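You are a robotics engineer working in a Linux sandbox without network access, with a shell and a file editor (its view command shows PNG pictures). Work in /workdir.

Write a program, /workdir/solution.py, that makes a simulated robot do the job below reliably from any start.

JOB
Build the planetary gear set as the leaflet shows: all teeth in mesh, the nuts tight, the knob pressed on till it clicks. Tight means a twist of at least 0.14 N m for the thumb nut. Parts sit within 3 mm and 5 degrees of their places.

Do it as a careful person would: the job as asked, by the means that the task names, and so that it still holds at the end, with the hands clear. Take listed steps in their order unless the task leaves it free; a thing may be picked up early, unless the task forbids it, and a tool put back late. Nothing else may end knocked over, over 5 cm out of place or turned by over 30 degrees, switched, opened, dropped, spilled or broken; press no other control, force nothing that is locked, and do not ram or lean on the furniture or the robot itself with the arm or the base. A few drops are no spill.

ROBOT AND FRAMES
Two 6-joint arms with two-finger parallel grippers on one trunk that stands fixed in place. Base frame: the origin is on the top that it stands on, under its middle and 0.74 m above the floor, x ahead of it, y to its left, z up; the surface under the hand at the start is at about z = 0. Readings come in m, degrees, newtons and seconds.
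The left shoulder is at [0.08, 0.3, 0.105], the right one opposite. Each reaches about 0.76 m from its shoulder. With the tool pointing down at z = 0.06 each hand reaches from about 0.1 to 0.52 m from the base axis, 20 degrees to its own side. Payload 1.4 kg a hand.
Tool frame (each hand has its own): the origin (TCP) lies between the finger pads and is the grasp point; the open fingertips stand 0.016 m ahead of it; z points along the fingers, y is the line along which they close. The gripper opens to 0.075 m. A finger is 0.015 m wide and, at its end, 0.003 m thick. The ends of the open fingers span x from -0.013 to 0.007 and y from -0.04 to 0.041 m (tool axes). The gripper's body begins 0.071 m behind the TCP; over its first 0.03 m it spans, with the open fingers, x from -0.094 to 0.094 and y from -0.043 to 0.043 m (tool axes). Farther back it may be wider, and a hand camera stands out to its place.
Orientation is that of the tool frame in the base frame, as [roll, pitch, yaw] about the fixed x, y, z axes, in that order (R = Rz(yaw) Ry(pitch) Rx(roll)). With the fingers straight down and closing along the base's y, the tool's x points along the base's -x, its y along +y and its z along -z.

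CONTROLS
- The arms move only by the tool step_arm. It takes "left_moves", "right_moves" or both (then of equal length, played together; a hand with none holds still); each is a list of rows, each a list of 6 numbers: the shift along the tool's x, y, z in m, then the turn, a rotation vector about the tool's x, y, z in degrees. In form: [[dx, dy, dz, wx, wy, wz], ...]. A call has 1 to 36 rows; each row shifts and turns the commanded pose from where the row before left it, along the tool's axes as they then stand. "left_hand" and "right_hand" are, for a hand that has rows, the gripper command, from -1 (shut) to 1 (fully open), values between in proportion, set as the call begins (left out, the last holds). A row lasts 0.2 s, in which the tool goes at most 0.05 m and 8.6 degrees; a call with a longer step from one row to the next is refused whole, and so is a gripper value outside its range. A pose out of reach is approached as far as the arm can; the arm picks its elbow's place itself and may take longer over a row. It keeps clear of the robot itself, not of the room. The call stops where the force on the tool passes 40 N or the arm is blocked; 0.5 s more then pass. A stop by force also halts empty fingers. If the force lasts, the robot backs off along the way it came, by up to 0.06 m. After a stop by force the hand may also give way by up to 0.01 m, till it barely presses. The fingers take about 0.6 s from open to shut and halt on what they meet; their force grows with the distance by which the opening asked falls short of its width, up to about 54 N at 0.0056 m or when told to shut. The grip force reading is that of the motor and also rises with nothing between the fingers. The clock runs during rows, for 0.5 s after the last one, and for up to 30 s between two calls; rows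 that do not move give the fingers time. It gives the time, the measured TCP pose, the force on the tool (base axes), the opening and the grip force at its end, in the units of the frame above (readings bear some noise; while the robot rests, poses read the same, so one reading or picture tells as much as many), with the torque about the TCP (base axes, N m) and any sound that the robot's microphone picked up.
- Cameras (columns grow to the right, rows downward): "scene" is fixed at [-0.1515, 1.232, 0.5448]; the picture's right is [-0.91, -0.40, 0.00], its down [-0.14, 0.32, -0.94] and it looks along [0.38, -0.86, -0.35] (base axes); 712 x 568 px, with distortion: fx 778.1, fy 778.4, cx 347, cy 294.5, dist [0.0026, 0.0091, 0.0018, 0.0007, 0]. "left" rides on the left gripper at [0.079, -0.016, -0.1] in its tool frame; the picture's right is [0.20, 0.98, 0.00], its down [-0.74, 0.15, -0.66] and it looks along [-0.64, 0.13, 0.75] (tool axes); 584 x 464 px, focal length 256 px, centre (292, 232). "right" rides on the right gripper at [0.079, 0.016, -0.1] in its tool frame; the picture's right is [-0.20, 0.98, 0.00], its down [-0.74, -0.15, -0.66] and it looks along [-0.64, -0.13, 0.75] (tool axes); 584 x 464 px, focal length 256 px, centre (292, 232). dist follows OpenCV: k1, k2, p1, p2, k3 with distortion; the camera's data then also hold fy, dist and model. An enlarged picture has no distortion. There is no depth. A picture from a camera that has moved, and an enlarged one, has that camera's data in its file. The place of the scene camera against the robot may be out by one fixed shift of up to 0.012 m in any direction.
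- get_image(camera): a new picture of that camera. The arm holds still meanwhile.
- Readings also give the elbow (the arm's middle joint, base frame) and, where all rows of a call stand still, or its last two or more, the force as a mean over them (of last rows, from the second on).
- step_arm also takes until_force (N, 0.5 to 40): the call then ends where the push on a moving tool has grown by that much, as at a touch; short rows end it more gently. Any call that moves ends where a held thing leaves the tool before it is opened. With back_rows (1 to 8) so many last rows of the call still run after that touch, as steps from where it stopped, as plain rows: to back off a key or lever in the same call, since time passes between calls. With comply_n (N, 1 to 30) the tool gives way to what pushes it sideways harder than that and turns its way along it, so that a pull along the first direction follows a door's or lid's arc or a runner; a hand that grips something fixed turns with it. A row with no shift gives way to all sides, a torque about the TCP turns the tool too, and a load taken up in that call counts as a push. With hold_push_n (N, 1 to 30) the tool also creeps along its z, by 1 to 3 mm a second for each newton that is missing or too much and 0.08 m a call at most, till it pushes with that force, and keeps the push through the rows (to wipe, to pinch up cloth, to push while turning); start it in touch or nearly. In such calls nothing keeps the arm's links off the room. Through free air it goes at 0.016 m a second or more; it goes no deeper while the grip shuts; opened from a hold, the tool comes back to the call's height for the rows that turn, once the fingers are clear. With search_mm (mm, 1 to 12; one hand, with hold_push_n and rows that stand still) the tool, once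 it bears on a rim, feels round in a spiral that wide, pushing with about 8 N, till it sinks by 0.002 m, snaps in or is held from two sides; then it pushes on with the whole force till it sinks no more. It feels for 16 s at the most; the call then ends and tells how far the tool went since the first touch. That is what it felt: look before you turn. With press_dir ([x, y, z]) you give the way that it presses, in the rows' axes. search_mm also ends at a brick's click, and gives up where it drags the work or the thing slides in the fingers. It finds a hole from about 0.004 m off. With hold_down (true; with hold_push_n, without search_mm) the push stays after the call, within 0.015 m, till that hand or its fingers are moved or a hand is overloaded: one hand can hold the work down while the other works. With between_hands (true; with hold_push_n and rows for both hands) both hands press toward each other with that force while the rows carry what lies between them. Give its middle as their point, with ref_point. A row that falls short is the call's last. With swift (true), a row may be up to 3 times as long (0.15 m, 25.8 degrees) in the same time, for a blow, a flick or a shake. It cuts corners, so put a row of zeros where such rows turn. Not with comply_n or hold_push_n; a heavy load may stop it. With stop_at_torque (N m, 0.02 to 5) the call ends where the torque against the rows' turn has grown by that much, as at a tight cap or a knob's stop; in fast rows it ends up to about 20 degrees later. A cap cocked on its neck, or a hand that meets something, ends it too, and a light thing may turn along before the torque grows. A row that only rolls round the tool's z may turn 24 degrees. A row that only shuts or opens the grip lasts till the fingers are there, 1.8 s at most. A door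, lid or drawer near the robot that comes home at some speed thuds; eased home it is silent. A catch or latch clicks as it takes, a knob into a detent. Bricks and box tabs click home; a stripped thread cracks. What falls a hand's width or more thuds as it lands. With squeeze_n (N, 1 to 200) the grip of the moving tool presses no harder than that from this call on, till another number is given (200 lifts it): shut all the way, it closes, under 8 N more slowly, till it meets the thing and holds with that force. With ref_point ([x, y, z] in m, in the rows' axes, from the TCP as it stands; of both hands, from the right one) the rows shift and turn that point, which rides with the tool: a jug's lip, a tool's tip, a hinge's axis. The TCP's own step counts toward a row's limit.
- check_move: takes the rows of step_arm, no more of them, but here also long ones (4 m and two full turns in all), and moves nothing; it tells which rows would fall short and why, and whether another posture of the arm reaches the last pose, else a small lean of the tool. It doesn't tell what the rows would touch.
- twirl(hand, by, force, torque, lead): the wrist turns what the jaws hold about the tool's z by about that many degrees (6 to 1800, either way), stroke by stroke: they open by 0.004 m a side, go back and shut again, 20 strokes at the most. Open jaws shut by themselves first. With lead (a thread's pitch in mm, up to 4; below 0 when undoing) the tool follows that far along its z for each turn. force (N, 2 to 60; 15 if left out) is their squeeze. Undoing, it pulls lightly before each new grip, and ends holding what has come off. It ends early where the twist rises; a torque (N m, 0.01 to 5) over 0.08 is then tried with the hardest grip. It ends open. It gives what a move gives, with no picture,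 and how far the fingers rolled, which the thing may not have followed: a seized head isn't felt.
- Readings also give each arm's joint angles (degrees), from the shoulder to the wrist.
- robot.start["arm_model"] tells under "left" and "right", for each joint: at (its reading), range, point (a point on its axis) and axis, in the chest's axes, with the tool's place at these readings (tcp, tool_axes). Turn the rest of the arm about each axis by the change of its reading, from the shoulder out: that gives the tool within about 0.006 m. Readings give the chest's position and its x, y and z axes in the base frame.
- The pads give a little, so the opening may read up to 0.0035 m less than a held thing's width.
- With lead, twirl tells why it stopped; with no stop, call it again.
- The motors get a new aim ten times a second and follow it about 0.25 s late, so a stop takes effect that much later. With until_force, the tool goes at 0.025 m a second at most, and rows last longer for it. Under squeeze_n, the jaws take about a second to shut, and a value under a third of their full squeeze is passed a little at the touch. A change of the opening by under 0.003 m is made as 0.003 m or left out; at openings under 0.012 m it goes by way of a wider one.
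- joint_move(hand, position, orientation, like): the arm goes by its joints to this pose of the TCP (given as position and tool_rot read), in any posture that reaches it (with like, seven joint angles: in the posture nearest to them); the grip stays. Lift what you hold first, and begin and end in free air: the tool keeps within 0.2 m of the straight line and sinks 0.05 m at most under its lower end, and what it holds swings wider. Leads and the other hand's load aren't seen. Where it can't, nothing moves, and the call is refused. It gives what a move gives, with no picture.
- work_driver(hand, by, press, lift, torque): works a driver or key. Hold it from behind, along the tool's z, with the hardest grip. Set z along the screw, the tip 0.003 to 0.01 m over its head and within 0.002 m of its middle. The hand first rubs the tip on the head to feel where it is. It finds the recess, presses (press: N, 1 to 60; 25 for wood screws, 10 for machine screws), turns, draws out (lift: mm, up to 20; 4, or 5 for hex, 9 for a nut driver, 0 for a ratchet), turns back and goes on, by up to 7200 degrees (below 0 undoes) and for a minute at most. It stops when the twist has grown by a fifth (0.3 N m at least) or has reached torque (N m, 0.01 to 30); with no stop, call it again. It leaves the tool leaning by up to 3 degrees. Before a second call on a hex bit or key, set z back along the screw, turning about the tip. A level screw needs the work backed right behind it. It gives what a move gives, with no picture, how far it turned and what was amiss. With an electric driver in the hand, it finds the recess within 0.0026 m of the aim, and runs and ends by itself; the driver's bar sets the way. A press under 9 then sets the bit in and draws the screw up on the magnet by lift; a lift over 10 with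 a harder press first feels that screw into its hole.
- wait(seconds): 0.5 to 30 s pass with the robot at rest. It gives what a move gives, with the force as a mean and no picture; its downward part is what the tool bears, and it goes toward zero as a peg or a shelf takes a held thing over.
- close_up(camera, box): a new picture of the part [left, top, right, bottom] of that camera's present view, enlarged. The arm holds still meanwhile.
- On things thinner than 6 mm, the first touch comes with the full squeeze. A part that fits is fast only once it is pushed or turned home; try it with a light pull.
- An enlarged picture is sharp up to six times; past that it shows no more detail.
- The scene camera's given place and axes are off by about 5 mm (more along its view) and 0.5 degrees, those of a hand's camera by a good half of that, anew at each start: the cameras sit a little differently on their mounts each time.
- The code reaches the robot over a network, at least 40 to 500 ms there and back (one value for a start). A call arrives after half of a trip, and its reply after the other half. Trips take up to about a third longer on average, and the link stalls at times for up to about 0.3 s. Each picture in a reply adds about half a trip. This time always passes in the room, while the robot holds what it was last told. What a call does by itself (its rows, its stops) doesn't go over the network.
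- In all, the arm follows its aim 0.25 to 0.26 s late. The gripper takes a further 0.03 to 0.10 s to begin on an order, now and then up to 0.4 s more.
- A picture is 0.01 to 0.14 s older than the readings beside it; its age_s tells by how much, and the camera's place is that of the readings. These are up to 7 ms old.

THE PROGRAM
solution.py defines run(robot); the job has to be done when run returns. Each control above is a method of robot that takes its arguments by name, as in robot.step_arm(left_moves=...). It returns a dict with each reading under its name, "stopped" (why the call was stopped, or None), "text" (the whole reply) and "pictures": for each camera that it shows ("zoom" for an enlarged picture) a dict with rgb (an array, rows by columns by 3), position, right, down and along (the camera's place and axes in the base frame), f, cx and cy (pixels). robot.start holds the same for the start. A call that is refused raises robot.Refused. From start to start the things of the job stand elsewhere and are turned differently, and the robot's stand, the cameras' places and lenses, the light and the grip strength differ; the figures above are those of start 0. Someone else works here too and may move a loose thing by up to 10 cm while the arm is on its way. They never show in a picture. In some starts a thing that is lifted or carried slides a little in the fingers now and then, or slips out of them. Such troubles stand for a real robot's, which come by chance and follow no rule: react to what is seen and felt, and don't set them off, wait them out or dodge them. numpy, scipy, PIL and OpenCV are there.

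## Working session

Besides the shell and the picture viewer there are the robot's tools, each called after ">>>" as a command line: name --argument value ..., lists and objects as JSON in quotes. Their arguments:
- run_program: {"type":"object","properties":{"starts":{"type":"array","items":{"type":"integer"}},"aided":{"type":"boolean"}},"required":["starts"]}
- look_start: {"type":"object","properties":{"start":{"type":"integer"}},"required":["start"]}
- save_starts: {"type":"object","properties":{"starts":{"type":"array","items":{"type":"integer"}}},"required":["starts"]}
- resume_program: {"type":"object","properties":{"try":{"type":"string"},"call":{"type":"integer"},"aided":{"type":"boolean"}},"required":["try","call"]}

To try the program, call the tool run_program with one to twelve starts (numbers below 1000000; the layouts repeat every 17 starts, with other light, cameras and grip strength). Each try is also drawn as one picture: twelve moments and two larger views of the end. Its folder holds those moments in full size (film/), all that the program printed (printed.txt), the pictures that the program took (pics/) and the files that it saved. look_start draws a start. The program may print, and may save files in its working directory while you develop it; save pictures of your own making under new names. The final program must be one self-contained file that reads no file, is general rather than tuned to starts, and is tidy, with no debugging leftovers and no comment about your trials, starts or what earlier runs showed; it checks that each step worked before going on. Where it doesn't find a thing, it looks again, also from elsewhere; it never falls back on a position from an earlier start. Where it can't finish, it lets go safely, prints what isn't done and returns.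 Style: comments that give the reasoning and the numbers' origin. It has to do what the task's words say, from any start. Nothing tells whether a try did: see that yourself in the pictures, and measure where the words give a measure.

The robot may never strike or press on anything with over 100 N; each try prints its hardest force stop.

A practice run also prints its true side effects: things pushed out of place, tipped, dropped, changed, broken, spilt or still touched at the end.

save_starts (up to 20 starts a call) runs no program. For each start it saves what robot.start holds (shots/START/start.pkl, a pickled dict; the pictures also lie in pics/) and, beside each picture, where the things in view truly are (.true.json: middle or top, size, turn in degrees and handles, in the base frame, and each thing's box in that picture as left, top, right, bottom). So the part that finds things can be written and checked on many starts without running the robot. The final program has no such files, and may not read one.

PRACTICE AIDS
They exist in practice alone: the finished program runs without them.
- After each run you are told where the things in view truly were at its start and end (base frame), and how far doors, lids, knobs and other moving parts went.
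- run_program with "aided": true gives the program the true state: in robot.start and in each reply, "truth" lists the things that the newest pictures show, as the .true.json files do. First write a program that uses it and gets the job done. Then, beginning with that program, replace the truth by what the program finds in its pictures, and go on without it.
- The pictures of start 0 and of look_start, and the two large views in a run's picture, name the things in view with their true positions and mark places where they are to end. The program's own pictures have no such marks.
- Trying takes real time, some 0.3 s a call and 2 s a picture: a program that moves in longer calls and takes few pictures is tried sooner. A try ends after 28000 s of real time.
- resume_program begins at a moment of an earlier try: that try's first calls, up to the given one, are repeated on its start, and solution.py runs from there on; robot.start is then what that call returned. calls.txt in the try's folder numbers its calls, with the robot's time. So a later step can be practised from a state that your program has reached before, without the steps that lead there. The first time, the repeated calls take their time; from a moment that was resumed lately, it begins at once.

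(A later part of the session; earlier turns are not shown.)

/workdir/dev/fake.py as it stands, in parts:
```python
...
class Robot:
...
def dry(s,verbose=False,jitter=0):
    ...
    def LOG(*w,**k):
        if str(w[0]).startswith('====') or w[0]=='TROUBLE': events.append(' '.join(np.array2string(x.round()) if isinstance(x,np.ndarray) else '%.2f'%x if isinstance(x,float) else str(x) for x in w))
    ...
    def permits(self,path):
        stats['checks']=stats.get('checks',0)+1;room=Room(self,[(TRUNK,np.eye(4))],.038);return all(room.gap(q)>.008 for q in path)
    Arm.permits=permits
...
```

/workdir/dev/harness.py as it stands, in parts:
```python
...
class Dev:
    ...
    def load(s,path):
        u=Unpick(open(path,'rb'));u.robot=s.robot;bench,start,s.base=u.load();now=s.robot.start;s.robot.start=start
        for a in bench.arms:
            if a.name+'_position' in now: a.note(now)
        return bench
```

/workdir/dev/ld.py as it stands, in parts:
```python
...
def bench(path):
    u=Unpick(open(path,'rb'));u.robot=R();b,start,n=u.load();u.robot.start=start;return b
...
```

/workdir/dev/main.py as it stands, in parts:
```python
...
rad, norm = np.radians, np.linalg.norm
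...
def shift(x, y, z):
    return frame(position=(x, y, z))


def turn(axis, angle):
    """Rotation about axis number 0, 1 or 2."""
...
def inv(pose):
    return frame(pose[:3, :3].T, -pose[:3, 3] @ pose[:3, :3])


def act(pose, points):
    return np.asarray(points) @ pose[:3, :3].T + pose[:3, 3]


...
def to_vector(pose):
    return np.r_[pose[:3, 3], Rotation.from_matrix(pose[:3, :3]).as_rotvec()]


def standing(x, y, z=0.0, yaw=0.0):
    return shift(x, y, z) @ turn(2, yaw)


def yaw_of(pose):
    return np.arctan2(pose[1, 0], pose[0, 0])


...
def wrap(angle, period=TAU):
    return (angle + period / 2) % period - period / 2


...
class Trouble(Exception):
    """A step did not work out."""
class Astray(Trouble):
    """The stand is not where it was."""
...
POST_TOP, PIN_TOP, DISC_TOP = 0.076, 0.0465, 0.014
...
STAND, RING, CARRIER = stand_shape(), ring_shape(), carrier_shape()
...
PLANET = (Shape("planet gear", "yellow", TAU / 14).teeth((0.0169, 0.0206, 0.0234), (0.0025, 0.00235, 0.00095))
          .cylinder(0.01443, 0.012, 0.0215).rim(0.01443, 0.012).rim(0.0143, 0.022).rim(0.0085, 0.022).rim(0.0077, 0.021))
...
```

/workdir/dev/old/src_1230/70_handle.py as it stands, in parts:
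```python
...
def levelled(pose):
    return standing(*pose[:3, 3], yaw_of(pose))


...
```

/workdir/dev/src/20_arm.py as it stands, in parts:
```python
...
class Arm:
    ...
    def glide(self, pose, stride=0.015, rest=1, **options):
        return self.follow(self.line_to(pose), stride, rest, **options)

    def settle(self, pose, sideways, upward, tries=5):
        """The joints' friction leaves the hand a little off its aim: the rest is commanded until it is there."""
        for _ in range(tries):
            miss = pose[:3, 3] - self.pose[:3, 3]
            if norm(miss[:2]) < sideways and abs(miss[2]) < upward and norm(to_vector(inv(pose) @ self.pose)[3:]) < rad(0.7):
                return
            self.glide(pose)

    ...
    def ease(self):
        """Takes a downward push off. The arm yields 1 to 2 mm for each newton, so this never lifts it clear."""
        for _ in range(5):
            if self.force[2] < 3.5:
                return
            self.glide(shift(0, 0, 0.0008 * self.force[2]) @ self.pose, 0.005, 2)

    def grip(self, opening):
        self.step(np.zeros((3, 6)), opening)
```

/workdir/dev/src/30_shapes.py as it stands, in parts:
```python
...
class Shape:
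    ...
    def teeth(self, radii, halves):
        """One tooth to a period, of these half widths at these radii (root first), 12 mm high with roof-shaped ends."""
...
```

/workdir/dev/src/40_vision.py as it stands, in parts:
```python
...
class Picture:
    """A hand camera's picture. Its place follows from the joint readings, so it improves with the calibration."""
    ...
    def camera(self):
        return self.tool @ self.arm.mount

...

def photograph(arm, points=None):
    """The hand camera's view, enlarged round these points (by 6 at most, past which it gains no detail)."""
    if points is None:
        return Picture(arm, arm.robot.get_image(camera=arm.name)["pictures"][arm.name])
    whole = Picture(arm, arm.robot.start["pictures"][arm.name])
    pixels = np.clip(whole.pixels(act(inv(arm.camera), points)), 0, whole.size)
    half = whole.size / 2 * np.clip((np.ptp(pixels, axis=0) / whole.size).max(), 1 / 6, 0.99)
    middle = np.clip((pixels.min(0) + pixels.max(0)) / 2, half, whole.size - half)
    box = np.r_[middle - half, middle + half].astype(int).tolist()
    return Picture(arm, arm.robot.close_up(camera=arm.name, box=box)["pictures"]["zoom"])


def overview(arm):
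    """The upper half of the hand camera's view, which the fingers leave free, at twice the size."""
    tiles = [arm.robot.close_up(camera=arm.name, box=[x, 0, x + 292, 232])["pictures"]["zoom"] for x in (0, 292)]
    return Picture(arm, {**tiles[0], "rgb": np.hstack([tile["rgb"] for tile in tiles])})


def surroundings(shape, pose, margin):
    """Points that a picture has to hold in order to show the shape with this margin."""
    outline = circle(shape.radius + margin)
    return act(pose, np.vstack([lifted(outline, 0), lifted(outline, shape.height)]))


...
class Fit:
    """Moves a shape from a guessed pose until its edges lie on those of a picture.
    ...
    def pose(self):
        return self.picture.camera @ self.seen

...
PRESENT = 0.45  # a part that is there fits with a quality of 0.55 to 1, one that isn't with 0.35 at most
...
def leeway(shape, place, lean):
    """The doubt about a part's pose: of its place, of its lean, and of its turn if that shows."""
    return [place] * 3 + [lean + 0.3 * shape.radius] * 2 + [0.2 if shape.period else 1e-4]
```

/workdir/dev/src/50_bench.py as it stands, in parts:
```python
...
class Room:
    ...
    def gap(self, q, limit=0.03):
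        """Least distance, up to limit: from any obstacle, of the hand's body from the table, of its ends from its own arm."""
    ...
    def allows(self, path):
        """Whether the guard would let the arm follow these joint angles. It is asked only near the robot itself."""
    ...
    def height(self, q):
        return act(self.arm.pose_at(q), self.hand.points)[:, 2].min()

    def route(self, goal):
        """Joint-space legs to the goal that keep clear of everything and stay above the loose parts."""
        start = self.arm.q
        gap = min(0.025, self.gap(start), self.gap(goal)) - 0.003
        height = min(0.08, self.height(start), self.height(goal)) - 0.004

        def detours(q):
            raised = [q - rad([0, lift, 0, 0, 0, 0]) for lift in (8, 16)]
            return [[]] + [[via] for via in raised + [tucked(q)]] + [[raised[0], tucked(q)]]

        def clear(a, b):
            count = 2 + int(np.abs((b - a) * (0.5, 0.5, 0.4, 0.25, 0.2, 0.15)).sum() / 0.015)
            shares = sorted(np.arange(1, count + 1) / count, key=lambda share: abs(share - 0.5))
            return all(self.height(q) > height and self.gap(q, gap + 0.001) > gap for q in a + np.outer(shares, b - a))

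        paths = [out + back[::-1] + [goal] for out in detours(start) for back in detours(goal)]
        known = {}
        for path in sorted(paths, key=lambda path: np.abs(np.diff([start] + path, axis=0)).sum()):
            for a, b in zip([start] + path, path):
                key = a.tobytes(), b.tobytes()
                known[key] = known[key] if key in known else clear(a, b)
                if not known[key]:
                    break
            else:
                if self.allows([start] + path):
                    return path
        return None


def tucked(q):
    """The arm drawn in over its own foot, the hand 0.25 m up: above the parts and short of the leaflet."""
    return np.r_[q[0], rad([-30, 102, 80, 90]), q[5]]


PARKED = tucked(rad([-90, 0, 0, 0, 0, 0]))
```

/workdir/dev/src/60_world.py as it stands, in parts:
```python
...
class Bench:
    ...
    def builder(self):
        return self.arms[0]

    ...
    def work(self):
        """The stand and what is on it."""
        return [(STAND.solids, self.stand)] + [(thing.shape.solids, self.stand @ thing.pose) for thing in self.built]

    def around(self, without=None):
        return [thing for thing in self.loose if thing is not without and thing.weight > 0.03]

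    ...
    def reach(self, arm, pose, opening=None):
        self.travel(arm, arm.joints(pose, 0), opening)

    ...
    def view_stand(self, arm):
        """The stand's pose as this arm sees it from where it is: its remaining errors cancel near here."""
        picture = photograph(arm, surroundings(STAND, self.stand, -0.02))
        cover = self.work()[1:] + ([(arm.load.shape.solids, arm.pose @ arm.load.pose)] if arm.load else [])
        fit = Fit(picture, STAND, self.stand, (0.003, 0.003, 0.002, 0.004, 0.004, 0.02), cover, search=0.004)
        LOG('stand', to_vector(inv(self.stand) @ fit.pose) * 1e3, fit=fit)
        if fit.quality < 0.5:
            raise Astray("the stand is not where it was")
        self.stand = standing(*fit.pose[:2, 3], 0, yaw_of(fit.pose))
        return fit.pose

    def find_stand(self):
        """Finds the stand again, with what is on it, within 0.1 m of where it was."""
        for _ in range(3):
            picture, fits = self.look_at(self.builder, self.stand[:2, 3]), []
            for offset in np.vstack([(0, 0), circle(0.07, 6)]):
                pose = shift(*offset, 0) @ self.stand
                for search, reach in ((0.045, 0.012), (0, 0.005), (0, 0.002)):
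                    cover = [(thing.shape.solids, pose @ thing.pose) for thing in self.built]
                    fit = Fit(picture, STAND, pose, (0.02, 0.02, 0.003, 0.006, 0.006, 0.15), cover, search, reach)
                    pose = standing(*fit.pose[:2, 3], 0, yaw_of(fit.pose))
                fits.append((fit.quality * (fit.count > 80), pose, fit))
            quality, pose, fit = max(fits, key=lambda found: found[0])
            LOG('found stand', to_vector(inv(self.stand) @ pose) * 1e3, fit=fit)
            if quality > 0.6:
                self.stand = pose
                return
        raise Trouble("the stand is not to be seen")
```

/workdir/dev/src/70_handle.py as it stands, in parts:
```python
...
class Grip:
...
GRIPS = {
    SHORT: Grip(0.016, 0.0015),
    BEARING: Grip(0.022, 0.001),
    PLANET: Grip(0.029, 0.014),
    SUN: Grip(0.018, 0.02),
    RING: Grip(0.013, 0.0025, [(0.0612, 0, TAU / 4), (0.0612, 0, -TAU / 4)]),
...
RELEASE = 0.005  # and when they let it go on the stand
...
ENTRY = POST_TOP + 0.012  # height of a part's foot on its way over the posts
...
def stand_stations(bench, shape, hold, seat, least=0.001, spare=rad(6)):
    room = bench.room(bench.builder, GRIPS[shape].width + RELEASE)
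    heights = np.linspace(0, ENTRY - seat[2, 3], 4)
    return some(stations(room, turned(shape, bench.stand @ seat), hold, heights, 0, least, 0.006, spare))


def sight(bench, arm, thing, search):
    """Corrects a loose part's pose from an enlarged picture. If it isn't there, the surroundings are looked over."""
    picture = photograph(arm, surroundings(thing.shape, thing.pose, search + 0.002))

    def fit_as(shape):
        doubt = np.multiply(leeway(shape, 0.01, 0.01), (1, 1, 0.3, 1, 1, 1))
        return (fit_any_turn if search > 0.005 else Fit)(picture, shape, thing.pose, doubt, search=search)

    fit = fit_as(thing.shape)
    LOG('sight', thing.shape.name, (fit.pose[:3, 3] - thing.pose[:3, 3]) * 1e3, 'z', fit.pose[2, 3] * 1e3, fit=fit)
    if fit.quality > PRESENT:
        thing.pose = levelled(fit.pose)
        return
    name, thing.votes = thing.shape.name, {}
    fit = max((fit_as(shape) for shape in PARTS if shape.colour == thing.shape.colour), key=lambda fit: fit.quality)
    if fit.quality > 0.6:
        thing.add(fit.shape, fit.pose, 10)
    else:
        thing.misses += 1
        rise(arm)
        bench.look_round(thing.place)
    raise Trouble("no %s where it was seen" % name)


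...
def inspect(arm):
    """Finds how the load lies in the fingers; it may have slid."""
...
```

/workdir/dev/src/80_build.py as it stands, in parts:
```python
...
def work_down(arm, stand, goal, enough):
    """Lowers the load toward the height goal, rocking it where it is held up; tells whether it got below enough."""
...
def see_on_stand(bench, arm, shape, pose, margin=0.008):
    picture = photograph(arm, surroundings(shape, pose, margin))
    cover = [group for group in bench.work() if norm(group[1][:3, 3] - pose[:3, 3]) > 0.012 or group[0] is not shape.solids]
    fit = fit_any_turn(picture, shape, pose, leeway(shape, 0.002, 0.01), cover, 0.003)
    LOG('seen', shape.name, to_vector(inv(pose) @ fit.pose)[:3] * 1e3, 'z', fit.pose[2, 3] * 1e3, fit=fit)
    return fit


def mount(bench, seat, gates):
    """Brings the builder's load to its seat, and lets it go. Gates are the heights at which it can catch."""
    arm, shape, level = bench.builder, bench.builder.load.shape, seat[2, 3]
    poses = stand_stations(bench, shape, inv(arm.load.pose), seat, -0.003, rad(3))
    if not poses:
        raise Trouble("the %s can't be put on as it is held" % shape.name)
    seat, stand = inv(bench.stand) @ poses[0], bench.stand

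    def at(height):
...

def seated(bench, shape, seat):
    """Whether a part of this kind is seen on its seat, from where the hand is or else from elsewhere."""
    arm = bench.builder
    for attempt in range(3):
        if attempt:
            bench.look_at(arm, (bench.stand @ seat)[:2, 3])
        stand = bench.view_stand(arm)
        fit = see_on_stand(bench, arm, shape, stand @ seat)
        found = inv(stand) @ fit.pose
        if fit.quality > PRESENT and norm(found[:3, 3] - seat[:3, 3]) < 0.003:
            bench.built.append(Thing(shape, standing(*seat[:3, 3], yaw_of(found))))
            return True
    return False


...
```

```bash
cd /workdir/dev; cat > ed.py <<'E'
def sub(f,a,b,n=1):
    s=open('/workdir/dev/src/'+f).read();assert s.count(a)==n,(f,a,s.count(a));open('/workdir/dev/src/'+f,'w').write(s.replace(a,b))
def cut(f,a,b,new):
    s=open('/workdir/dev/src/'+f).read();i=s.index(a);j=s.index(b,i+1) if b else len(s);open('/workdir/dev/src/'+f,'w').write(s[:i]+new+s[j:])
E
python - <<'E'
from ed import *
cut('50_bench.py','        def clear(a, b):','def tucked','''        known = {}

        def clear(a, b):
            key = a.tobytes(), b.tobytes()
            if key not in known:
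                count = 2 + int(np.abs((b - a) * (0.5, 0.5, 0.4, 0.25, 0.2, 0.15)).sum() / 0.015)
                shares = sorted(np.arange(1, count + 1) / count, key=lambda share: abs(share - 0.5))
                known[key] = all(self.height(q) > height and self.gap(q, gap + 0.001) > gap for q in a + np.outer(shares, b - a))
            return known[key]

        paths = [[start] + out + back[::-1] + [goal] for out in detours(start) for back in detours(goal)]
        doubtful = None
        for path in sorted(paths, key=lambda path: np.abs(np.diff(path, axis=0)).sum()):
            if all(clear(a, b) for a, b in zip(path, path[1:])):
                if self.allows(path):
                    return path[1:]
                doubtful = doubtful or path[1:]
        return doubtful


''')
cut('40_vision.py','def photograph','def overview','''def photograph(arm, points):
    """The hand camera's view, enlarged round these points (by 6 at most, past which it gains no detail).

    A picture is older than its readings, so it is taken again if the arm had not come to rest.
    """
    whole = Picture(arm, arm.robot.start["pictures"][arm.name])
    for _ in range(4):
        pixels = np.clip(whole.pixels(act(inv(arm.camera), points)), 0, whole.size)
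        half = whole.size / 2 * np.clip((np.ptp(pixels, axis=0) / whole.size).max(), 1 / 6, 0.99)
        middle = np.clip((pixels.min(0) + pixels.max(0)) / 2, half, whole.size - half)
        box = np.r_[middle - half, middle + half].astype(int).tolist()
        picture = Picture(arm, arm.robot.close_up(camera=arm.name, box=box)["pictures"]["zoom"])
        drift, arm.q = norm((picture.tool - arm.pose)[:3, 3]), picture.q
        if drift < 0.002:
            break
    return picture


''')
cut('60_world.py','        picture = photograph(arm, surroundings(STAND, self.stand, -0.02))','    def find_stand','''        for search in (0.004, 0.01):
            picture = photograph(arm, surroundings(STAND, self.stand, -0.02))
            fit = Fit(picture, STAND, self.stand, (0.003, 0.003, 0.002, 0.004, 0.004, 0.02), self.cover(arm)[1:], search)
            LOG('stand', to_vector(inv(self.stand) @ fit.pose) * 1e3, fit=fit)
            if fit.quality > 0.5:
                self.stand = standing(*fit.pose[:2, 3], 0, yaw_of(fit.pose))
                return fit.pose
        raise Astray("the stand is not where it was")

''')
sub('60_world.py','''    def around(self''','''    def cover(self, arm):
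        """Whatever may hide a part of the work from this arm's camera."""
        return self.work() + ([(arm.load.shape.solids, arm.pose @ arm.load.pose)] if arm.load else [])

    def around(self''')
sub('80_build.py','for group in bench.work() if','for group in bench.cover(arm) if')
cut('70_handle.py','    picture = photograph(arm, surroundings(thing.shape, thing.pose, search + 0.002))','    name, thing.votes','''    def fit_as(shape):
        doubt = np.multiply(leeway(shape, 0.01, 0.01), (1, 1, 0.3, 1, 1, 1))
        return (fit_any_turn if search > 0.005 else Fit)(picture, shape, thing.pose, doubt, search=search)

    for _ in range(2):
        picture = photograph(arm, surroundings(thing.shape, thing.pose, search + 0.002))
        fit = fit_as(thing.shape)
        LOG('sight', thing.shape.name, (fit.pose[:3, 3] - thing.pose[:3, 3]) * 1e3, 'z', fit.pose[2, 3] * 1e3, fit=fit)
        if fit.quality > PRESENT and abs(fit.pose[2, 3]) < 0.015:
            thing.pose = levelled(fit.pose)
            return
        search += 0.01
''')
sub('70_handle.py','''    if fit.quality > 0.6:
        thing.add''','''    if fit.quality > 0.6 and abs(fit.pose[2, 3]) < 0.015:
        thing.add''')
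cut('80_build.py','def mount(','def seated','''def meshed(bench, stand, seat):
    """The ring's seat, turned by half a tooth at most so that its gaps lie over the planets' teeth.

    With the posts a third of a turn apart, that is where 38 ring turns less 14 planet turns make half a turn.
    """
    fits = [see_on_stand(bench, bench.builder, PLANET, stand @ thing.pose) for thing in bench.built if thing.shape is PLANET]
    phase = np.angle(sum(fit.quality ** 2 * fit.count * np.exp(14j * yaw_of(inv(stand) @ fit.pose)) for fit in fits))
    LOG('mesh', np.degrees([wrap(14 * yaw_of(inv(stand) @ fit.pose) - phase) for fit in fits]), np.degrees(wrap(phase + np.pi - 38 * yaw_of(seat))))
    return seat @ turn(2, wrap((phase + np.pi) / 38 - yaw_of(seat), RING.period))


def mount(bench, seat, gates):
    """Brings the builder's load to its seat, and lets it go. Gates are the heights at which it can catch."""
    arm, shape, level = bench.builder, bench.builder.load.shape, seat[2, 3]
    poses = stand_stations(bench, shape, inv(arm.load.pose), seat, -0.003, rad(3))
    if not poses:
        raise Trouble("the %s can't be put on as it is held" % shape.name)
    seat, stand = inv(bench.stand) @ poses[0], bench.stand

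    def at(height):
        return stand @ shift(0, 0, height - level) @ seat @ inv(arm.load.pose)

    bench.reach(arm, at(ENTRY))
    stand = bench.view_stand(arm)
    inspect(arm)
    for gate in gates:
        goal = level if gate == gates[-1] else gate - 0.006
        for attempt in range(3):
            if (inv(stand) @ arm.pose @ arm.load.pose)[2, 3] > gate + 0.002 or attempt:
                if gate < POST_TOP - 0.015 or attempt:
                    arm.glide(at(gate + 0.008 + 0.004 * attempt), 0.01)
                    stand = bench.view_stand(arm)
                    inspect(arm)
                if shape is RING:
                    seat = meshed(bench, stand, seat)
                arm.settle(at(gate + 0.004), 0.0006, 0.0015)
            LOG('gate', gate * 1e3, (inv(stand @ seat) @ arm.pose @ arm.load.pose)[:3, 3] * 1e3 + (0, 0, level * 1e3), arm.force)
            done = work_down(arm, stand, goal, min(gate - 0.0035, goal + 0.003))
            arm.ease()
            if done:
                break
        else:
            raise Trouble("the %s does not go on" % shape.name)
    LOG('seat', level * 1e3, (inv(stand @ seat) @ arm.pose @ arm.load.pose)[:3, 3] * 1e3, arm.force, arm.torque * 100)
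    arm.load = None
    arm.grip(GRIPS[shape].width + RELEASE)
    arm.glide(shift(0, 0, ENTRY - level - GRIPS[shape].height) @ arm.pose)


''')
E
grep -n 'photograph(arm)' src/*.py; sed -i "s/room=Room(self,\[(TRUNK,np.eye(4))\],.038);return all(room.gap(q)>.008 for q in path)/room=Room(self,[],[(TRUNK,np.eye(4))],.038);return all(room.gap(q)>.008 and room.foot.distance(act(self.pose_at(q),room.bulk),1)>-.003 for q in path)/" fake.py; sh build.sh; (python fake.py "range(9)" > f1.txt 2>&1 & python fake.py "range(9,17)" > f2.txt 2>&1; wait); cat f1.txt f2.txt | cut -c1-150 | grep -v screw
```

```text
== 0 left r 0.34 Traceback (most recent call last):
  File "/workdir/dev/fake.py", line 72, in dry
    for st in STEPS: build(b,*st)
                     ~~~~~^^^^^^^
  File "/workdir/dev/main.py", line 1849, in build
    install(bench, shape, shift(*place, level), gates, len(places) - number)
    ~~~~~~~^^^^^^^^^^^^^^^^^^^^^^^^^^^^^^^^^^^^^^^^^^^^^^^^^^^^^^^^^^^^^^^^^
  File "/workdir/dev/main.py", line 1718, in install
    persist(bench, task, 16)
    ~~~~~~~^^^^^^^^^^^^^^^^^
  File "/workdir/dev/main.py", line 1693, in persist
    if task():
       ~~~~^^
  File "/workdir/dev/main.py", line 1710, in task
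    mount(bench, seat, gates)
    ~~~~~^^^^^^^^^^^^^^^^^^^^
  File "/workdir/dev/main.py", line 1642, in mount
    seat = meshed(bench, stand, seat)
  File "/workdir/dev/main.py", line 1614, in meshed
    phase = np.angle(sum(fit.quality ** 2 * fit.count * np.exp(14j * yaw_of(inv(stand) @ fit.pose)) for fit in fits))
                     ~~~^^^^^^^^^^^^^^^^^^^^^^^^^^^^^^^^^^^^^^^^^^^^^^^^^^^^^^^^^^^^^^^^^^^^^^^^^^^^^^^^^^^^^^^^^^^^
  File "/workdir/dev/main.py", line 1614, in <genexpr>
    phase = np.angle(sum(fit.quality ** 2 * fit.count * np.exp(14j * yaw_of(inv(stand) @ fit.pose)) for fit in fits))
                                            ^^^^^^^^^
AttributeError: 'types.SimpleNamespace' object has no attribute 'count'
 {'calls': 145, 'rows': 904, 'checks': 4} 26s
     ==== pick ring gear right [ 366. -306.] r 0.31 tilt 40.00
     ==== put down ring gear [300. 300.   0.]
== 1 right r 0.40 Traceback (most recent call last):
  File "/workdir/dev/fake.py", line 72, in dry
    for st in STEPS: build(b,*st)
                     ~~~~~^^^^^^^
  File "/workdir/dev/main.py", line 1849, in build
    install(bench, shape, shift(*place, level), gates, len(places) - number)
    ~~~~~~~^^^^^^^^^^^^^^^^^^^^^^^^^^^^^^^^^^^^^^^^^^^^^^^^^^^^^^^^^^^^^^^^^
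  File "/workdir/dev/main.py", line 1718, in install
    persist(bench, task, 16)
    ~~~~~~~^^^^^^^^^^^^^^^^^
  File "/workdir/dev/main.py", line 1693, in persist
    if task():
       ~~~~^^
  File "/workdir/dev/main.py", line 1710, in task
    mount(bench, seat, gates)
    ~~~~~^^^^^^^^^^^^^^^^^^^^
  File "/workdir/dev/main.py", line 1642, in mount
    seat = meshed(bench, stand, seat)
  File "/workdir/dev/main.py", line 1614, in meshed
    phase = np.angle(sum(fit.quality ** 2 * fit.count * np.exp(14j * yaw_of(inv(stand) @ fit.pose)) for fit in fits))
                     ~~~^^^^^^^^^^^^^^^^^^^^^^^^^^^^^^^^^^^^^^^^^^^^^^^^^^^^^^^^^^^^^^^^^^^^^^^^^^^^^^^^^^^^^^^^^^^^
  File "/workdir/dev/main.py", line 1614, in <genexpr>
    phase = np.angle(sum(fit.quality ** 2 * fit.count * np.exp(14j * yaw_of(inv(stand) @ fit.pose)) for fit in fits))
                                            ^^^^^^^^^
AttributeError: 'types.SimpleNamespace' object has no attribute 'count'
 {'calls': 178, 'rows': 1178, 'checks': 14} 26s
     ==== pick long spacer right [ 685. -431.] r 0.64 tilt 45.00
     ==== put down long spacer [ 340. -420.    0.]
     ==== rake ring gear [ 823. -399.] 0.10 [55. 25.] 1
     ==== rake ring gear [ 728. -429.] 0.10 [45. 25.] 1
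== 2 right r 0.39 Traceback (most recent call last):
  File "/workdir/dev/fake.py", line 72, in dry
    for st in STEPS: build(b,*st)
                     ~~~~~^^^^^^^
  File "/workdir/dev/main.py", line 1849, in build
    install(bench, shape, shift(*place, level), gates, len(places) - number)
    ~~~~~~~^^^^^^^^^^^^^^^^^^^^^^^^^^^^^^^^^^^^^^^^^^^^^^^^^^^^^^^^^^^^^^^^^
  File "/workdir/dev/main.py", line 1718, in install
    persist(bench, task, 16)
    ~~~~~~~^^^^^^^^^^^^^^^^^
  File "/workdir/dev/main.py", line 1693, in persist
    if task():
       ~~~~^^
  File "/workdir/dev/main.py", line 1710, in task
    mount(bench, seat, gates)
    ~~~~~^^^^^^^^^^^^^^^^^^^^
  File "/workdir/dev/main.py", line 1642, in mount
    seat = meshed(bench, stand, seat)
  File "/workdir/dev/main.py", line 1614, in meshed
    phase = np.angle(sum(fit.quality ** 2 * fit.count * np.exp(14j * yaw_of(inv(stand) @ fit.pose)) for fit in fits))
                     ~~~^^^^^^^^^^^^^^^^^^^^^^^^^^^^^^^^^^^^^^^^^^^^^^^^^^^^^^^^^^^^^^^^^^^^^^^^^^^^^^^^^^^^^^^^^^^^
  File "/workdir/dev/main.py", line 1614, in <genexpr>
    phase = np.angle(sum(fit.quality ** 2 * fit.count * np.exp(14j * yaw_of(inv(stand) @ fit.pose)) for fit in fits))
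                                            ^^^^^^^^^
AttributeError: 'types.SimpleNamespace' object has no attribute 'count'
 {'calls': 114, 'rows': 691, 'checks': 6} 14s
== 3 right r 0.31 Traceback (most recent call last):
  File "/workdir/dev/fake.py", line 72, in dry
    for st in STEPS: build(b,*st)
                     ~~~~~^^^^^^^
  File "/workdir/dev/main.py", line 1849, in build
    install(bench, shape, shift(*place, level), gates, len(places) - number)
    ~~~~~~~^^^^^^^^^^^^^^^^^^^^^^^^^^^^^^^^^^^^^^^^^^^^^^^^^^^^^^^^^^^^^^^^^
  File "/workdir/dev/main.py", line 1718, in install
    persist(bench, task, 16)
    ~~~~~~~^^^^^^^^^^^^^^^^^
  File "/workdir/dev/main.py", line 1693, in persist
    if task():
       ~~~~^^
  File "/workdir/dev/main.py", line 1710, in task
    mount(bench, seat, gates)
    ~~~~~^^^^^^^^^^^^^^^^^^^^
  File "/workdir/dev/main.py", line 1642, in mount
    seat = meshed(bench, stand, seat)
  File "/workdir/dev/main.py", line 1614, in meshed
    phase = np.angle(sum(fit.quality ** 2 * fit.count * np.exp(14j * yaw_of(inv(stand) @ fit.pose)) for fit in fits))
                     ~~~^^^^^^^^^^^^^^^^^^^^^^^^^^^^^^^^^^^^^^^^^^^^^^^^^^^^^^^^^^^^^^^^^^^^^^^^^^^^^^^^^^^^^^^^^^^^
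  File "/workdir/dev/main.py", line 1614, in <genexpr>
    phase = np.angle(sum(fit.quality ** 2 * fit.count * np.exp(14j * yaw_of(inv(stand) @ fit.pose)) for fit in fits))
                                            ^^^^^^^^^
AttributeError: 'types.SimpleNamespace' object has no attribute 'count'
 {'calls': 114, 'rows': 715, 'checks': 10} 16s
== 4 right r 0.29 Traceback (most recent call last):
  File "/workdir/dev/fake.py", line 72, in dry
    for st in STEPS: build(b,*st)
                     ~~~~~^^^^^^^
  File "/workdir/dev/main.py", line 1849, in build
    install(bench, shape, shift(*place, level), gates, len(places) - number)
    ~~~~~~~^^^^^^^^^^^^^^^^^^^^^^^^^^^^^^^^^^^^^^^^^^^^^^^^^^^^^^^^^^^^^^^^^
  File "/workdir/dev/main.py", line 1718, in install
    persist(bench, task, 16)
    ~~~~~~~^^^^^^^^^^^^^^^^^
  File "/workdir/dev/main.py", line 1693, in persist
    if task():
       ~~~~^^
  File "/workdir/dev/main.py", line 1710, in task
    mount(bench, seat, gates)
    ~~~~~^^^^^^^^^^^^^^^^^^^^
  File "/workdir/dev/main.py", line 1642, in mount
    seat = meshed(bench, stand, seat)
  File "/workdir/dev/main.py", line 1614, in meshed
    phase = np.angle(sum(fit.quality ** 2 * fit.count * np.exp(14j * yaw_of(inv(stand) @ fit.pose)) for fit in fits))
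                     ~~~^^^^^^^^^^^^^^^^^^^^^^^^^^^^^^^^^^^^^^^^^^^^^^^^^^^^^^^^^^^^^^^^^^^^^^^^^^^^^^^^^^^^^^^^^^^^
  File "/workdir/dev/main.py", line 1614, in <genexpr>
    phase = np.angle(sum(fit.quality ** 2 * fit.count * np.exp(14j * yaw_of(inv(stand) @ fit.pose)) for fit in fits))
                                            ^^^^^^^^^
AttributeError: 'types.SimpleNamespace' object has no attribute 'count'
 {'calls': 173, 'rows': 1100, 'checks': 38} 23s
     ==== pick planet gear left [142. 226.] r 0.11 tilt 0.00
     ==== put down planet gear [100.   0.   0.]
     ==== pick ring gear right [ 703. -347.] r 0.64 tilt 40.00
     ==== put down ring gear [ 300. -480.    0.]
== 5 right r 0.36 Traceback (most recent call last):
  File "/workdir/dev/fake.py", line 72, in dry
    for st in STEPS: build(b,*st)
                     ~~~~~^^^^^^^
  File "/workdir/dev/main.py", line 1849, in build
    install(bench, shape, shift(*place, level), gates, len(places) - number)
    ~~~~~~~^^^^^^^^^^^^^^^^^^^^^^^^^^^^^^^^^^^^^^^^^^^^^^^^^^^^^^^^^^^^^^^^^
  File "/workdir/dev/main.py", line 1718, in install
    persist(bench, task, 16)
    ~~~~~~~^^^^^^^^^^^^^^^^^
  File "/workdir/dev/main.py", line 1693, in persist
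    if task():
       ~~~~^^
  File "/workdir/dev/main.py", line 1710, in task
    mount(bench, seat, gates)
    ~~~~~^^^^^^^^^^^^^^^^^^^^
  File "/workdir/dev/main.py", line 1642, in mount
    seat = meshed(bench, stand, seat)
  File "/workdir/dev/main.py", line 1614, in meshed
    phase = np.angle(sum(fit.quality ** 2 * fit.count * np.exp(14j * yaw_of(inv(stand) @ fit.pose)) for fit in fits))
                     ~~~^^^^^^^^^^^^^^^^^^^^^^^^^^^^^^^^^^^^^^^^^^^^^^^^^^^^^^^^^^^^^^^^^^^^^^^^^^^^^^^^^^^^^^^^^^^^
  File "/workdir/dev/main.py", line 1614, in <genexpr>
    phase = np.angle(sum(fit.quality ** 2 * fit.count * np.exp(14j * yaw_of(inv(stand) @ fit.pose)) for fit in fits))
                                            ^^^^^^^^^
AttributeError: 'types.SimpleNamespace' object has no attribute 'count'
 {'calls': 151, 'rows': 894, 'checks': 11} 21s
     ==== rake ring gear [ 770. -479.] 0.10 [45.  0.] 1
     ==== pick ring gear right [ 673. -455.] r 0.63 tilt 40.00
     ==== put down ring gear [ 300. -480.    0.]
== 6 right r 0.32 Traceback (most recent call last):
  File "/workdir/dev/fake.py", line 72, in dry
    for st in STEPS: build(b,*st)
                     ~~~~~^^^^^^^
  File "/workdir/dev/main.py", line 1849, in build
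    install(bench, shape, shift(*place, level), gates, len(places) - number)
    ~~~~~~~^^^^^^^^^^^^^^^^^^^^^^^^^^^^^^^^^^^^^^^^^^^^^^^^^^^^^^^^^^^^^^^^^
  File "/workdir/dev/main.py", line 1718, in install
    persist(bench, task, 16)
    ~~~~~~~^^^^^^^^^^^^^^^^^
  File "/workdir/dev/main.py", line 1693, in persist
    if task():
       ~~~~^^
  File "/workdir/dev/main.py", line 1710, in task
    mount(bench, seat, gates)
    ~~~~~^^^^^^^^^^^^^^^^^^^^
  File "/workdir/dev/main.py", line 1642, in mount
    seat = meshed(bench, stand, seat)
  File "/workdir/dev/main.py", line 1614, in meshed
    phase = np.angle(sum(fit.quality ** 2 * fit.count * np.exp(14j * yaw_of(inv(stand) @ fit.pose)) for fit in fits))
                     ~~~^^^^^^^^^^^^^^^^^^^^^^^^^^^^^^^^^^^^^^^^^^^^^^^^^^^^^^^^^^^^^^^^^^^^^^^^^^^^^^^^^^^^^^^^^^^^
  File "/workdir/dev/main.py", line 1614, in <genexpr>
    phase = np.angle(sum(fit.quality ** 2 * fit.count * np.exp(14j * yaw_of(inv(stand) @ fit.pose)) for fit in fits))
                                            ^^^^^^^^^
AttributeError: 'types.SimpleNamespace' object has no attribute 'count'
 {'calls': 143, 'rows': 826, 'checks': 16} 20s
     ==== pick ring gear right [ 652. -437.] r 0.61 tilt 40.00
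     ==== put down ring gear [ 260. -520.    0.]
== 7 left r 0.33 Traceback (most recent call last):
  File "/workdir/dev/fake.py", line 72, in dry
    for st in STEPS: build(b,*st)
                     ~~~~~^^^^^^^
  File "/workdir/dev/main.py", line 1849, in build
    install(bench, shape, shift(*place, level), gates, len(places) - number)
    ~~~~~~~^^^^^^^^^^^^^^^^^^^^^^^^^^^^^^^^^^^^^^^^^^^^^^^^^^^^^^^^^^^^^^^^^
  File "/workdir/dev/main.py", line 1718, in install
    persist(bench, task, 16)
    ~~~~~~~^^^^^^^^^^^^^^^^^
  File "/workdir/dev/main.py", line 1693, in persist
    if task():
       ~~~~^^
  File "/workdir/dev/main.py", line 1710, in task
    mount(bench, seat, gates)
    ~~~~~^^^^^^^^^^^^^^^^^^^^
  File "/workdir/dev/main.py", line 1642, in mount
    seat = meshed(bench, stand, seat)
  File "/workdir/dev/main.py", line 1614, in meshed
    phase = np.angle(sum(fit.quality ** 2 * fit.count * np.exp(14j * yaw_of(inv(stand) @ fit.pose)) for fit in fits))
                     ~~~^^^^^^^^^^^^^^^^^^^^^^^^^^^^^^^^^^^^^^^^^^^^^^^^^^^^^^^^^^^^^^^^^^^^^^^^^^^^^^^^^^^^^^^^^^^^
  File "/workdir/dev/main.py", line 1614, in <genexpr>
    phase = np.angle(sum(fit.quality ** 2 * fit.count * np.exp(14j * yaw_of(inv(stand) @ fit.pose)) for fit in fits))
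                                            ^^^^^^^^^
AttributeError: 'types.SimpleNamespace' object has no attribute 'count'
 {'calls': 144, 'rows': 896, 'checks': 22} 18s
     ==== pick ring gear right [ 408. -209.] r 0.36 tilt 0.00
     ==== put down ring gear [160. -20.  -0.]
== 8 right r 0.35 Traceback (most recent call last):
  File "/workdir/dev/fake.py", line 72, in dry
    for st in STEPS: build(b,*st)
                     ~~~~~^^^^^^^
  File "/workdir/dev/main.py", line 1849, in build
    install(bench, shape, shift(*place, level), gates, len(places) - number)
    ~~~~~~~^^^^^^^^^^^^^^^^^^^^^^^^^^^^^^^^^^^^^^^^^^^^^^^^^^^^^^^^^^^^^^^^^
  File "/workdir/dev/main.py", line 1718, in install
    persist(bench, task, 16)
    ~~~~~~~^^^^^^^^^^^^^^^^^
  File "/workdir/dev/main.py", line 1693, in persist
    if task():
       ~~~~^^
  File "/workdir/dev/main.py", line 1710, in task
    mount(bench, seat, gates)
    ~~~~~^^^^^^^^^^^^^^^^^^^^
  File "/workdir/dev/main.py", line 1642, in mount
    seat = meshed(bench, stand, seat)
  File "/workdir/dev/main.py", line 1614, in meshed
    phase = np.angle(sum(fit.quality ** 2 * fit.count * np.exp(14j * yaw_of(inv(stand) @ fit.pose)) for fit in fits))
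                     ~~~^^^^^^^^^^^^^^^^^^^^^^^^^^^^^^^^^^^^^^^^^^^^^^^^^^^^^^^^^^^^^^^^^^^^^^^^^^^^^^^^^^^^^^^^^^^^
  File "/workdir/dev/main.py", line 1614, in <genexpr>
    phase = np.angle(sum(fit.quality ** 2 * fit.count * np.exp(14j * yaw_of(inv(stand) @ fit.pose)) for fit in fits))
                                            ^^^^^^^^^
AttributeError: 'types.SimpleNamespace' object has no attribute 'count'
 {'calls': 143, 'rows': 820, 'checks': 13} 18s
     ==== pick ring gear right [ 712. -446.] r 0.67 tilt 45.00
     ==== put down ring gear [ 320. -140.    0.]
== 9 right r 0.17 Traceback (most recent call last):
  File "/workdir/dev/fake.py", line 72, in dry
    for st in STEPS: build(b,*st)
                     ~~~~~^^^^^^^
  File "/workdir/dev/main.py", line 1849, in build
    install(bench, shape, shift(*place, level), gates, len(places) - number)
    ~~~~~~~^^^^^^^^^^^^^^^^^^^^^^^^^^^^^^^^^^^^^^^^^^^^^^^^^^^^^^^^^^^^^^^^^
  File "/workdir/dev/main.py", line 1718, in install
    persist(bench, task, 16)
    ~~~~~~~^^^^^^^^^^^^^^^^^
  File "/workdir/dev/main.py", line 1693, in persist
    if task():
       ~~~~^^
  File "/workdir/dev/main.py", line 1710, in task
    mount(bench, seat, gates)
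    ~~~~~^^^^^^^^^^^^^^^^^^^^
  File "/workdir/dev/main.py", line 1642, in mount
    seat = meshed(bench, stand, seat)
  File "/workdir/dev/main.py", line 1614, in meshed
    phase = np.angle(sum(fit.quality ** 2 * fit.count * np.exp(14j * yaw_of(inv(stand) @ fit.pose)) for fit in fits))
                     ~~~^^^^^^^^^^^^^^^^^^^^^^^^^^^^^^^^^^^^^^^^^^^^^^^^^^^^^^^^^^^^^^^^^^^^^^^^^^^^^^^^^^^^^^^^^^^^
  File "/workdir/dev/main.py", line 1614, in <genexpr>
    phase = np.angle(sum(fit.quality ** 2 * fit.count * np.exp(14j * yaw_of(inv(stand) @ fit.pose)) for fit in fits))
                                            ^^^^^^^^^
AttributeError: 'types.SimpleNamespace' object has no attribute 'count'
 {'calls': 151, 'rows': 990, 'checks': 121} 24s
     ==== rake ring gear [ 749. -456.] 0.10 [45. 25.] 1
     ==== pick ring gear right [ 651. -477.] r 0.62 tilt 40.00
     ==== put down ring gear [ 360. -280.    0.]
== 10 right r 0.29 Traceback (most recent call last):
  File "/workdir/dev/fake.py", line 72, in dry
    for st in STEPS: build(b,*st)
                     ~~~~~^^^^^^^
  File "/workdir/dev/main.py", line 1849, in build
    install(bench, shape, shift(*place, level), gates, len(places) - number)
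    ~~~~~~~^^^^^^^^^^^^^^^^^^^^^^^^^^^^^^^^^^^^^^^^^^^^^^^^^^^^^^^^^^^^^^^^^
  File "/workdir/dev/main.py", line 1718, in install
    persist(bench, task, 16)
    ~~~~~~~^^^^^^^^^^^^^^^^^
  File "/workdir/dev/main.py", line 1693, in persist
    if task():
       ~~~~^^
  File "/workdir/dev/main.py", line 1710, in task
    mount(bench, seat, gates)
    ~~~~~^^^^^^^^^^^^^^^^^^^^
  File "/workdir/dev/main.py", line 1642, in mount
    seat = meshed(bench, stand, seat)
  File "/workdir/dev/main.py", line 1614, in meshed
    phase = np.angle(sum(fit.quality ** 2 * fit.count * np.exp(14j * yaw_of(inv(stand) @ fit.pose)) for fit in fits))
                     ~~~^^^^^^^^^^^^^^^^^^^^^^^^^^^^^^^^^^^^^^^^^^^^^^^^^^^^^^^^^^^^^^^^^^^^^^^^^^^^^^^^^^^^^^^^^^^^
  File "/workdir/dev/main.py", line 1614, in <genexpr>
    phase = np.angle(sum(fit.quality ** 2 * fit.count * np.exp(14j * yaw_of(inv(stand) @ fit.pose)) for fit in fits))
                                            ^^^^^^^^^
AttributeError: 'types.SimpleNamespace' object has no attribute 'count'
 {'calls': 143, 'rows': 847, 'checks': 23} 20s
     ==== pick ring gear right [ 663. -426.] r 0.62 tilt 40.00
     ==== put down ring gear [ 300. -120.    0.]
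== 11 left r 0.28 Traceback (most recent call last):
  File "/workdir/dev/fake.py", line 72, in dry
    for st in STEPS: build(b,*st)
                     ~~~~~^^^^^^^
  File "/workdir/dev/main.py", line 1849, in build
    install(bench, shape, shift(*place, level), gates, len(places) - number)
    ~~~~~~~^^^^^^^^^^^^^^^^^^^^^^^^^^^^^^^^^^^^^^^^^^^^^^^^^^^^^^^^^^^^^^^^^
  File "/workdir/dev/main.py", line 1718, in install
    persist(bench, task, 16)
    ~~~~~~~^^^^^^^^^^^^^^^^^
  File "/workdir/dev/main.py", line 1693, in persist
    if task():
       ~~~~^^
  File "/workdir/dev/main.py", line 1710, in task
    mount(bench, seat, gates)
    ~~~~~^^^^^^^^^^^^^^^^^^^^
  File "/workdir/dev/main.py", line 1642, in mount
    seat = meshed(bench, stand, seat)
  File "/workdir/dev/main.py", line 1614, in meshed
    phase = np.angle(sum(fit.quality ** 2 * fit.count * np.exp(14j * yaw_of(inv(stand) @ fit.pose)) for fit in fits))
                     ~~~^^^^^^^^^^^^^^^^^^^^^^^^^^^^^^^^^^^^^^^^^^^^^^^^^^^^^^^^^^^^^^^^^^^^^^^^^^^^^^^^^^^^^^^^^^^^
  File "/workdir/dev/main.py", line 1614, in <genexpr>
    phase = np.angle(sum(fit.quality ** 2 * fit.count * np.exp(14j * yaw_of(inv(stand) @ fit.pose)) for fit in fits))
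                                            ^^^^^^^^^
AttributeError: 'types.SimpleNamespace' object has no attribute 'count'
 {'calls': 114, 'rows': 660} 16s
== 12 right r 0.37 Traceback (most recent call last):
  File "/workdir/dev/fake.py", line 72, in dry
    for st in STEPS: build(b,*st)
                     ~~~~~^^^^^^^
  File "/workdir/dev/main.py", line 1849, in build
    install(bench, shape, shift(*place, level), gates, len(places) - number)
    ~~~~~~~^^^^^^^^^^^^^^^^^^^^^^^^^^^^^^^^^^^^^^^^^^^^^^^^^^^^^^^^^^^^^^^^^
  File "/workdir/dev/main.py", line 1718, in install
    persist(bench, task, 16)
    ~~~~~~~^^^^^^^^^^^^^^^^^
  File "/workdir/dev/main.py", line 1693, in persist
    if task():
       ~~~~^^
  File "/workdir/dev/main.py", line 1710, in task
    mount(bench, seat, gates)
    ~~~~~^^^^^^^^^^^^^^^^^^^^
  File "/workdir/dev/main.py", line 1642, in mount
    seat = meshed(bench, stand, seat)
  File "/workdir/dev/main.py", line 1614, in meshed
    phase = np.angle(sum(fit.quality ** 2 * fit.count * np.exp(14j * yaw_of(inv(stand) @ fit.pose)) for fit in fits))
                     ~~~^^^^^^^^^^^^^^^^^^^^^^^^^^^^^^^^^^^^^^^^^^^^^^^^^^^^^^^^^^^^^^^^^^^^^^^^^^^^^^^^^^^^^^^^^^^^
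  File "/workdir/dev/main.py", line 1614, in <genexpr>
    phase = np.angle(sum(fit.quality ** 2 * fit.count * np.exp(14j * yaw_of(inv(stand) @ fit.pose)) for fit in fits))
                                            ^^^^^^^^^
AttributeError: 'types.SimpleNamespace' object has no attribute 'count'
 {'calls': 122, 'rows': 807, 'checks': 19} 19s
     ==== rake ring gear [ 744. -402.] 0.10 [45.  0.] 1
== 13 right r 0.39 Traceback (most recent call last):
  File "/workdir/dev/fake.py", line 72, in dry
    for st in STEPS: build(b,*st)
                     ~~~~~^^^^^^^
  File "/workdir/dev/main.py", line 1849, in build
    install(bench, shape, shift(*place, level), gates, len(places) - number)
    ~~~~~~~^^^^^^^^^^^^^^^^^^^^^^^^^^^^^^^^^^^^^^^^^^^^^^^^^^^^^^^^^^^^^^^^^
  File "/workdir/dev/main.py", line 1718, in install
    persist(bench, task, 16)
    ~~~~~~~^^^^^^^^^^^^^^^^^
  File "/workdir/dev/main.py", line 1693, in persist
    if task():
       ~~~~^^
  File "/workdir/dev/main.py", line 1710, in task
    mount(bench, seat, gates)
    ~~~~~^^^^^^^^^^^^^^^^^^^^
  File "/workdir/dev/main.py", line 1642, in mount
    seat = meshed(bench, stand, seat)
  File "/workdir/dev/main.py", line 1614, in meshed
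    phase = np.angle(sum(fit.quality ** 2 * fit.count * np.exp(14j * yaw_of(inv(stand) @ fit.pose)) for fit in fits))
                     ~~~^^^^^^^^^^^^^^^^^^^^^^^^^^^^^^^^^^^^^^^^^^^^^^^^^^^^^^^^^^^^^^^^^^^^^^^^^^^^^^^^^^^^^^^^^^^^
  File "/workdir/dev/main.py", line 1614, in <genexpr>
    phase = np.angle(sum(fit.quality ** 2 * fit.count * np.exp(14j * yaw_of(inv(stand) @ fit.pose)) for fit in fits))
                                            ^^^^^^^^^
AttributeError: 'types.SimpleNamespace' object has no attribute 'count'
 {'calls': 217, 'rows': 1376, 'checks': 5} 28s
     ==== pick knob right [334. -27.] r 0.39 tilt 0.00
     ==== put down knob [ 300. -120.    0.]
     ==== pick bearing right [432.  36.] r 0.50 tilt 40.00
     ==== put down bearing [240. -60.   0.]
     ==== rake ring gear [ 807. -389.] 0.06 [50.  0.] -1
     ==== rake ring gear [ 747. -382.] 0.10 [ 45. -25.] 1
     ==== pick ring gear right [ 662. -329.] r 0.60 tilt 40.00
     ==== put down ring gear [ 300. -480.    0.]
== 14 left r 0.32 Traceback (most recent call last):
  File "/workdir/dev/fake.py", line 72, in dry
    for st in STEPS: build(b,*st)
                     ~~~~~^^^^^^^
  File "/workdir/dev/main.py", line 1849, in build
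    install(bench, shape, shift(*place, level), gates, len(places) - number)
    ~~~~~~~^^^^^^^^^^^^^^^^^^^^^^^^^^^^^^^^^^^^^^^^^^^^^^^^^^^^^^^^^^^^^^^^^
  File "/workdir/dev/main.py", line 1718, in install
    persist(bench, task, 16)
    ~~~~~~~^^^^^^^^^^^^^^^^^
  File "/workdir/dev/main.py", line 1693, in persist
    if task():
       ~~~~^^
  File "/workdir/dev/main.py", line 1710, in task
    mount(bench, seat, gates)
    ~~~~~^^^^^^^^^^^^^^^^^^^^
  File "/workdir/dev/main.py", line 1642, in mount
    seat = meshed(bench, stand, seat)
  File "/workdir/dev/main.py", line 1614, in meshed
    phase = np.angle(sum(fit.quality ** 2 * fit.count * np.exp(14j * yaw_of(inv(stand) @ fit.pose)) for fit in fits))
                     ~~~^^^^^^^^^^^^^^^^^^^^^^^^^^^^^^^^^^^^^^^^^^^^^^^^^^^^^^^^^^^^^^^^^^^^^^^^^^^^^^^^^^^^^^^^^^^^
  File "/workdir/dev/main.py", line 1614, in <genexpr>
    phase = np.angle(sum(fit.quality ** 2 * fit.count * np.exp(14j * yaw_of(inv(stand) @ fit.pose)) for fit in fits))
                                            ^^^^^^^^^
AttributeError: 'types.SimpleNamespace' object has no attribute 'count'
 {'calls': 145, 'rows': 903, 'checks': 15} 19s
     ==== pick ring gear right [ 519. -239.] r 0.46 tilt 0.00
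     ==== put down ring gear [120. -40.   0.]
== 15 right r 0.29 Traceback (most recent call last):
  File "/workdir/dev/fake.py", line 72, in dry
    for st in STEPS: build(b,*st)
                     ~~~~~^^^^^^^
  File "/workdir/dev/main.py", line 1849, in build
    install(bench, shape, shift(*place, level), gates, len(places) - number)
    ~~~~~~~^^^^^^^^^^^^^^^^^^^^^^^^^^^^^^^^^^^^^^^^^^^^^^^^^^^^^^^^^^^^^^^^^
  File "/workdir/dev/main.py", line 1718, in install
    persist(bench, task, 16)
    ~~~~~~~^^^^^^^^^^^^^^^^^
  File "/workdir/dev/main.py", line 1693, in persist
    if task():
       ~~~~^^
  File "/workdir/dev/main.py", line 1710, in task
    mount(bench, seat, gates)
    ~~~~~^^^^^^^^^^^^^^^^^^^^
  File "/workdir/dev/main.py", line 1642, in mount
    seat = meshed(bench, stand, seat)
  File "/workdir/dev/main.py", line 1614, in meshed
    phase = np.angle(sum(fit.quality ** 2 * fit.count * np.exp(14j * yaw_of(inv(stand) @ fit.pose)) for fit in fits))
                     ~~~^^^^^^^^^^^^^^^^^^^^^^^^^^^^^^^^^^^^^^^^^^^^^^^^^^^^^^^^^^^^^^^^^^^^^^^^^^^^^^^^^^^^^^^^^^^^
  File "/workdir/dev/main.py", line 1614, in <genexpr>
    phase = np.angle(sum(fit.quality ** 2 * fit.count * np.exp(14j * yaw_of(inv(stand) @ fit.pose)) for fit in fits))
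                                            ^^^^^^^^^
AttributeError: 'types.SimpleNamespace' object has no attribute 'count'
 {'calls': 143, 'rows': 849, 'checks': 12} 19s
     ==== pick ring gear right [ 649. -422.] r 0.60 tilt 25.00
     ==== put down ring gear [160. -20.   0.]
== 16 left r 0.34 Traceback (most recent call last):
  File "/workdir/dev/fake.py", line 72, in dry
    for st in STEPS: build(b,*st)
                     ~~~~~^^^^^^^
  File "/workdir/dev/main.py", line 1849, in build
    install(bench, shape, shift(*place, level), gates, len(places) - number)
    ~~~~~~~^^^^^^^^^^^^^^^^^^^^^^^^^^^^^^^^^^^^^^^^^^^^^^^^^^^^^^^^^^^^^^^^^
  File "/workdir/dev/main.py", line 1718, in install
    persist(bench, task, 16)
    ~~~~~~~^^^^^^^^^^^^^^^^^
  File "/workdir/dev/main.py", line 1693, in persist
    if task():
       ~~~~^^
  File "/workdir/dev/main.py", line 1710, in task
    mount(bench, seat, gates)
    ~~~~~^^^^^^^^^^^^^^^^^^^^
  File "/workdir/dev/main.py", line 1642, in mount
    seat = meshed(bench, stand, seat)
  File "/workdir/dev/main.py", line 1614, in meshed
    phase = np.angle(sum(fit.quality ** 2 * fit.count * np.exp(14j * yaw_of(inv(stand) @ fit.pose)) for fit in fits))
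                     ~~~^^^^^^^^^^^^^^^^^^^^^^^^^^^^^^^^^^^^^^^^^^^^^^^^^^^^^^^^^^^^^^^^^^^^^^^^^^^^^^^^^^^^^^^^^^^^
  File "/workdir/dev/main.py", line 1614, in <genexpr>
    phase = np.angle(sum(fit.quality ** 2 * fit.count * np.exp(14j * yaw_of(inv(stand) @ fit.pose)) for fit in fits))
                                            ^^^^^^^^^
AttributeError: 'types.SimpleNamespace' object has no attribute 'count'
 {'calls': 145, 'rows': 937, 'checks': 13} 22s
     ==== pick ring gear right [ 520. -254.] r 0.46 tilt 40.00
     ==== put down ring gear [240. 300.   0.]
```

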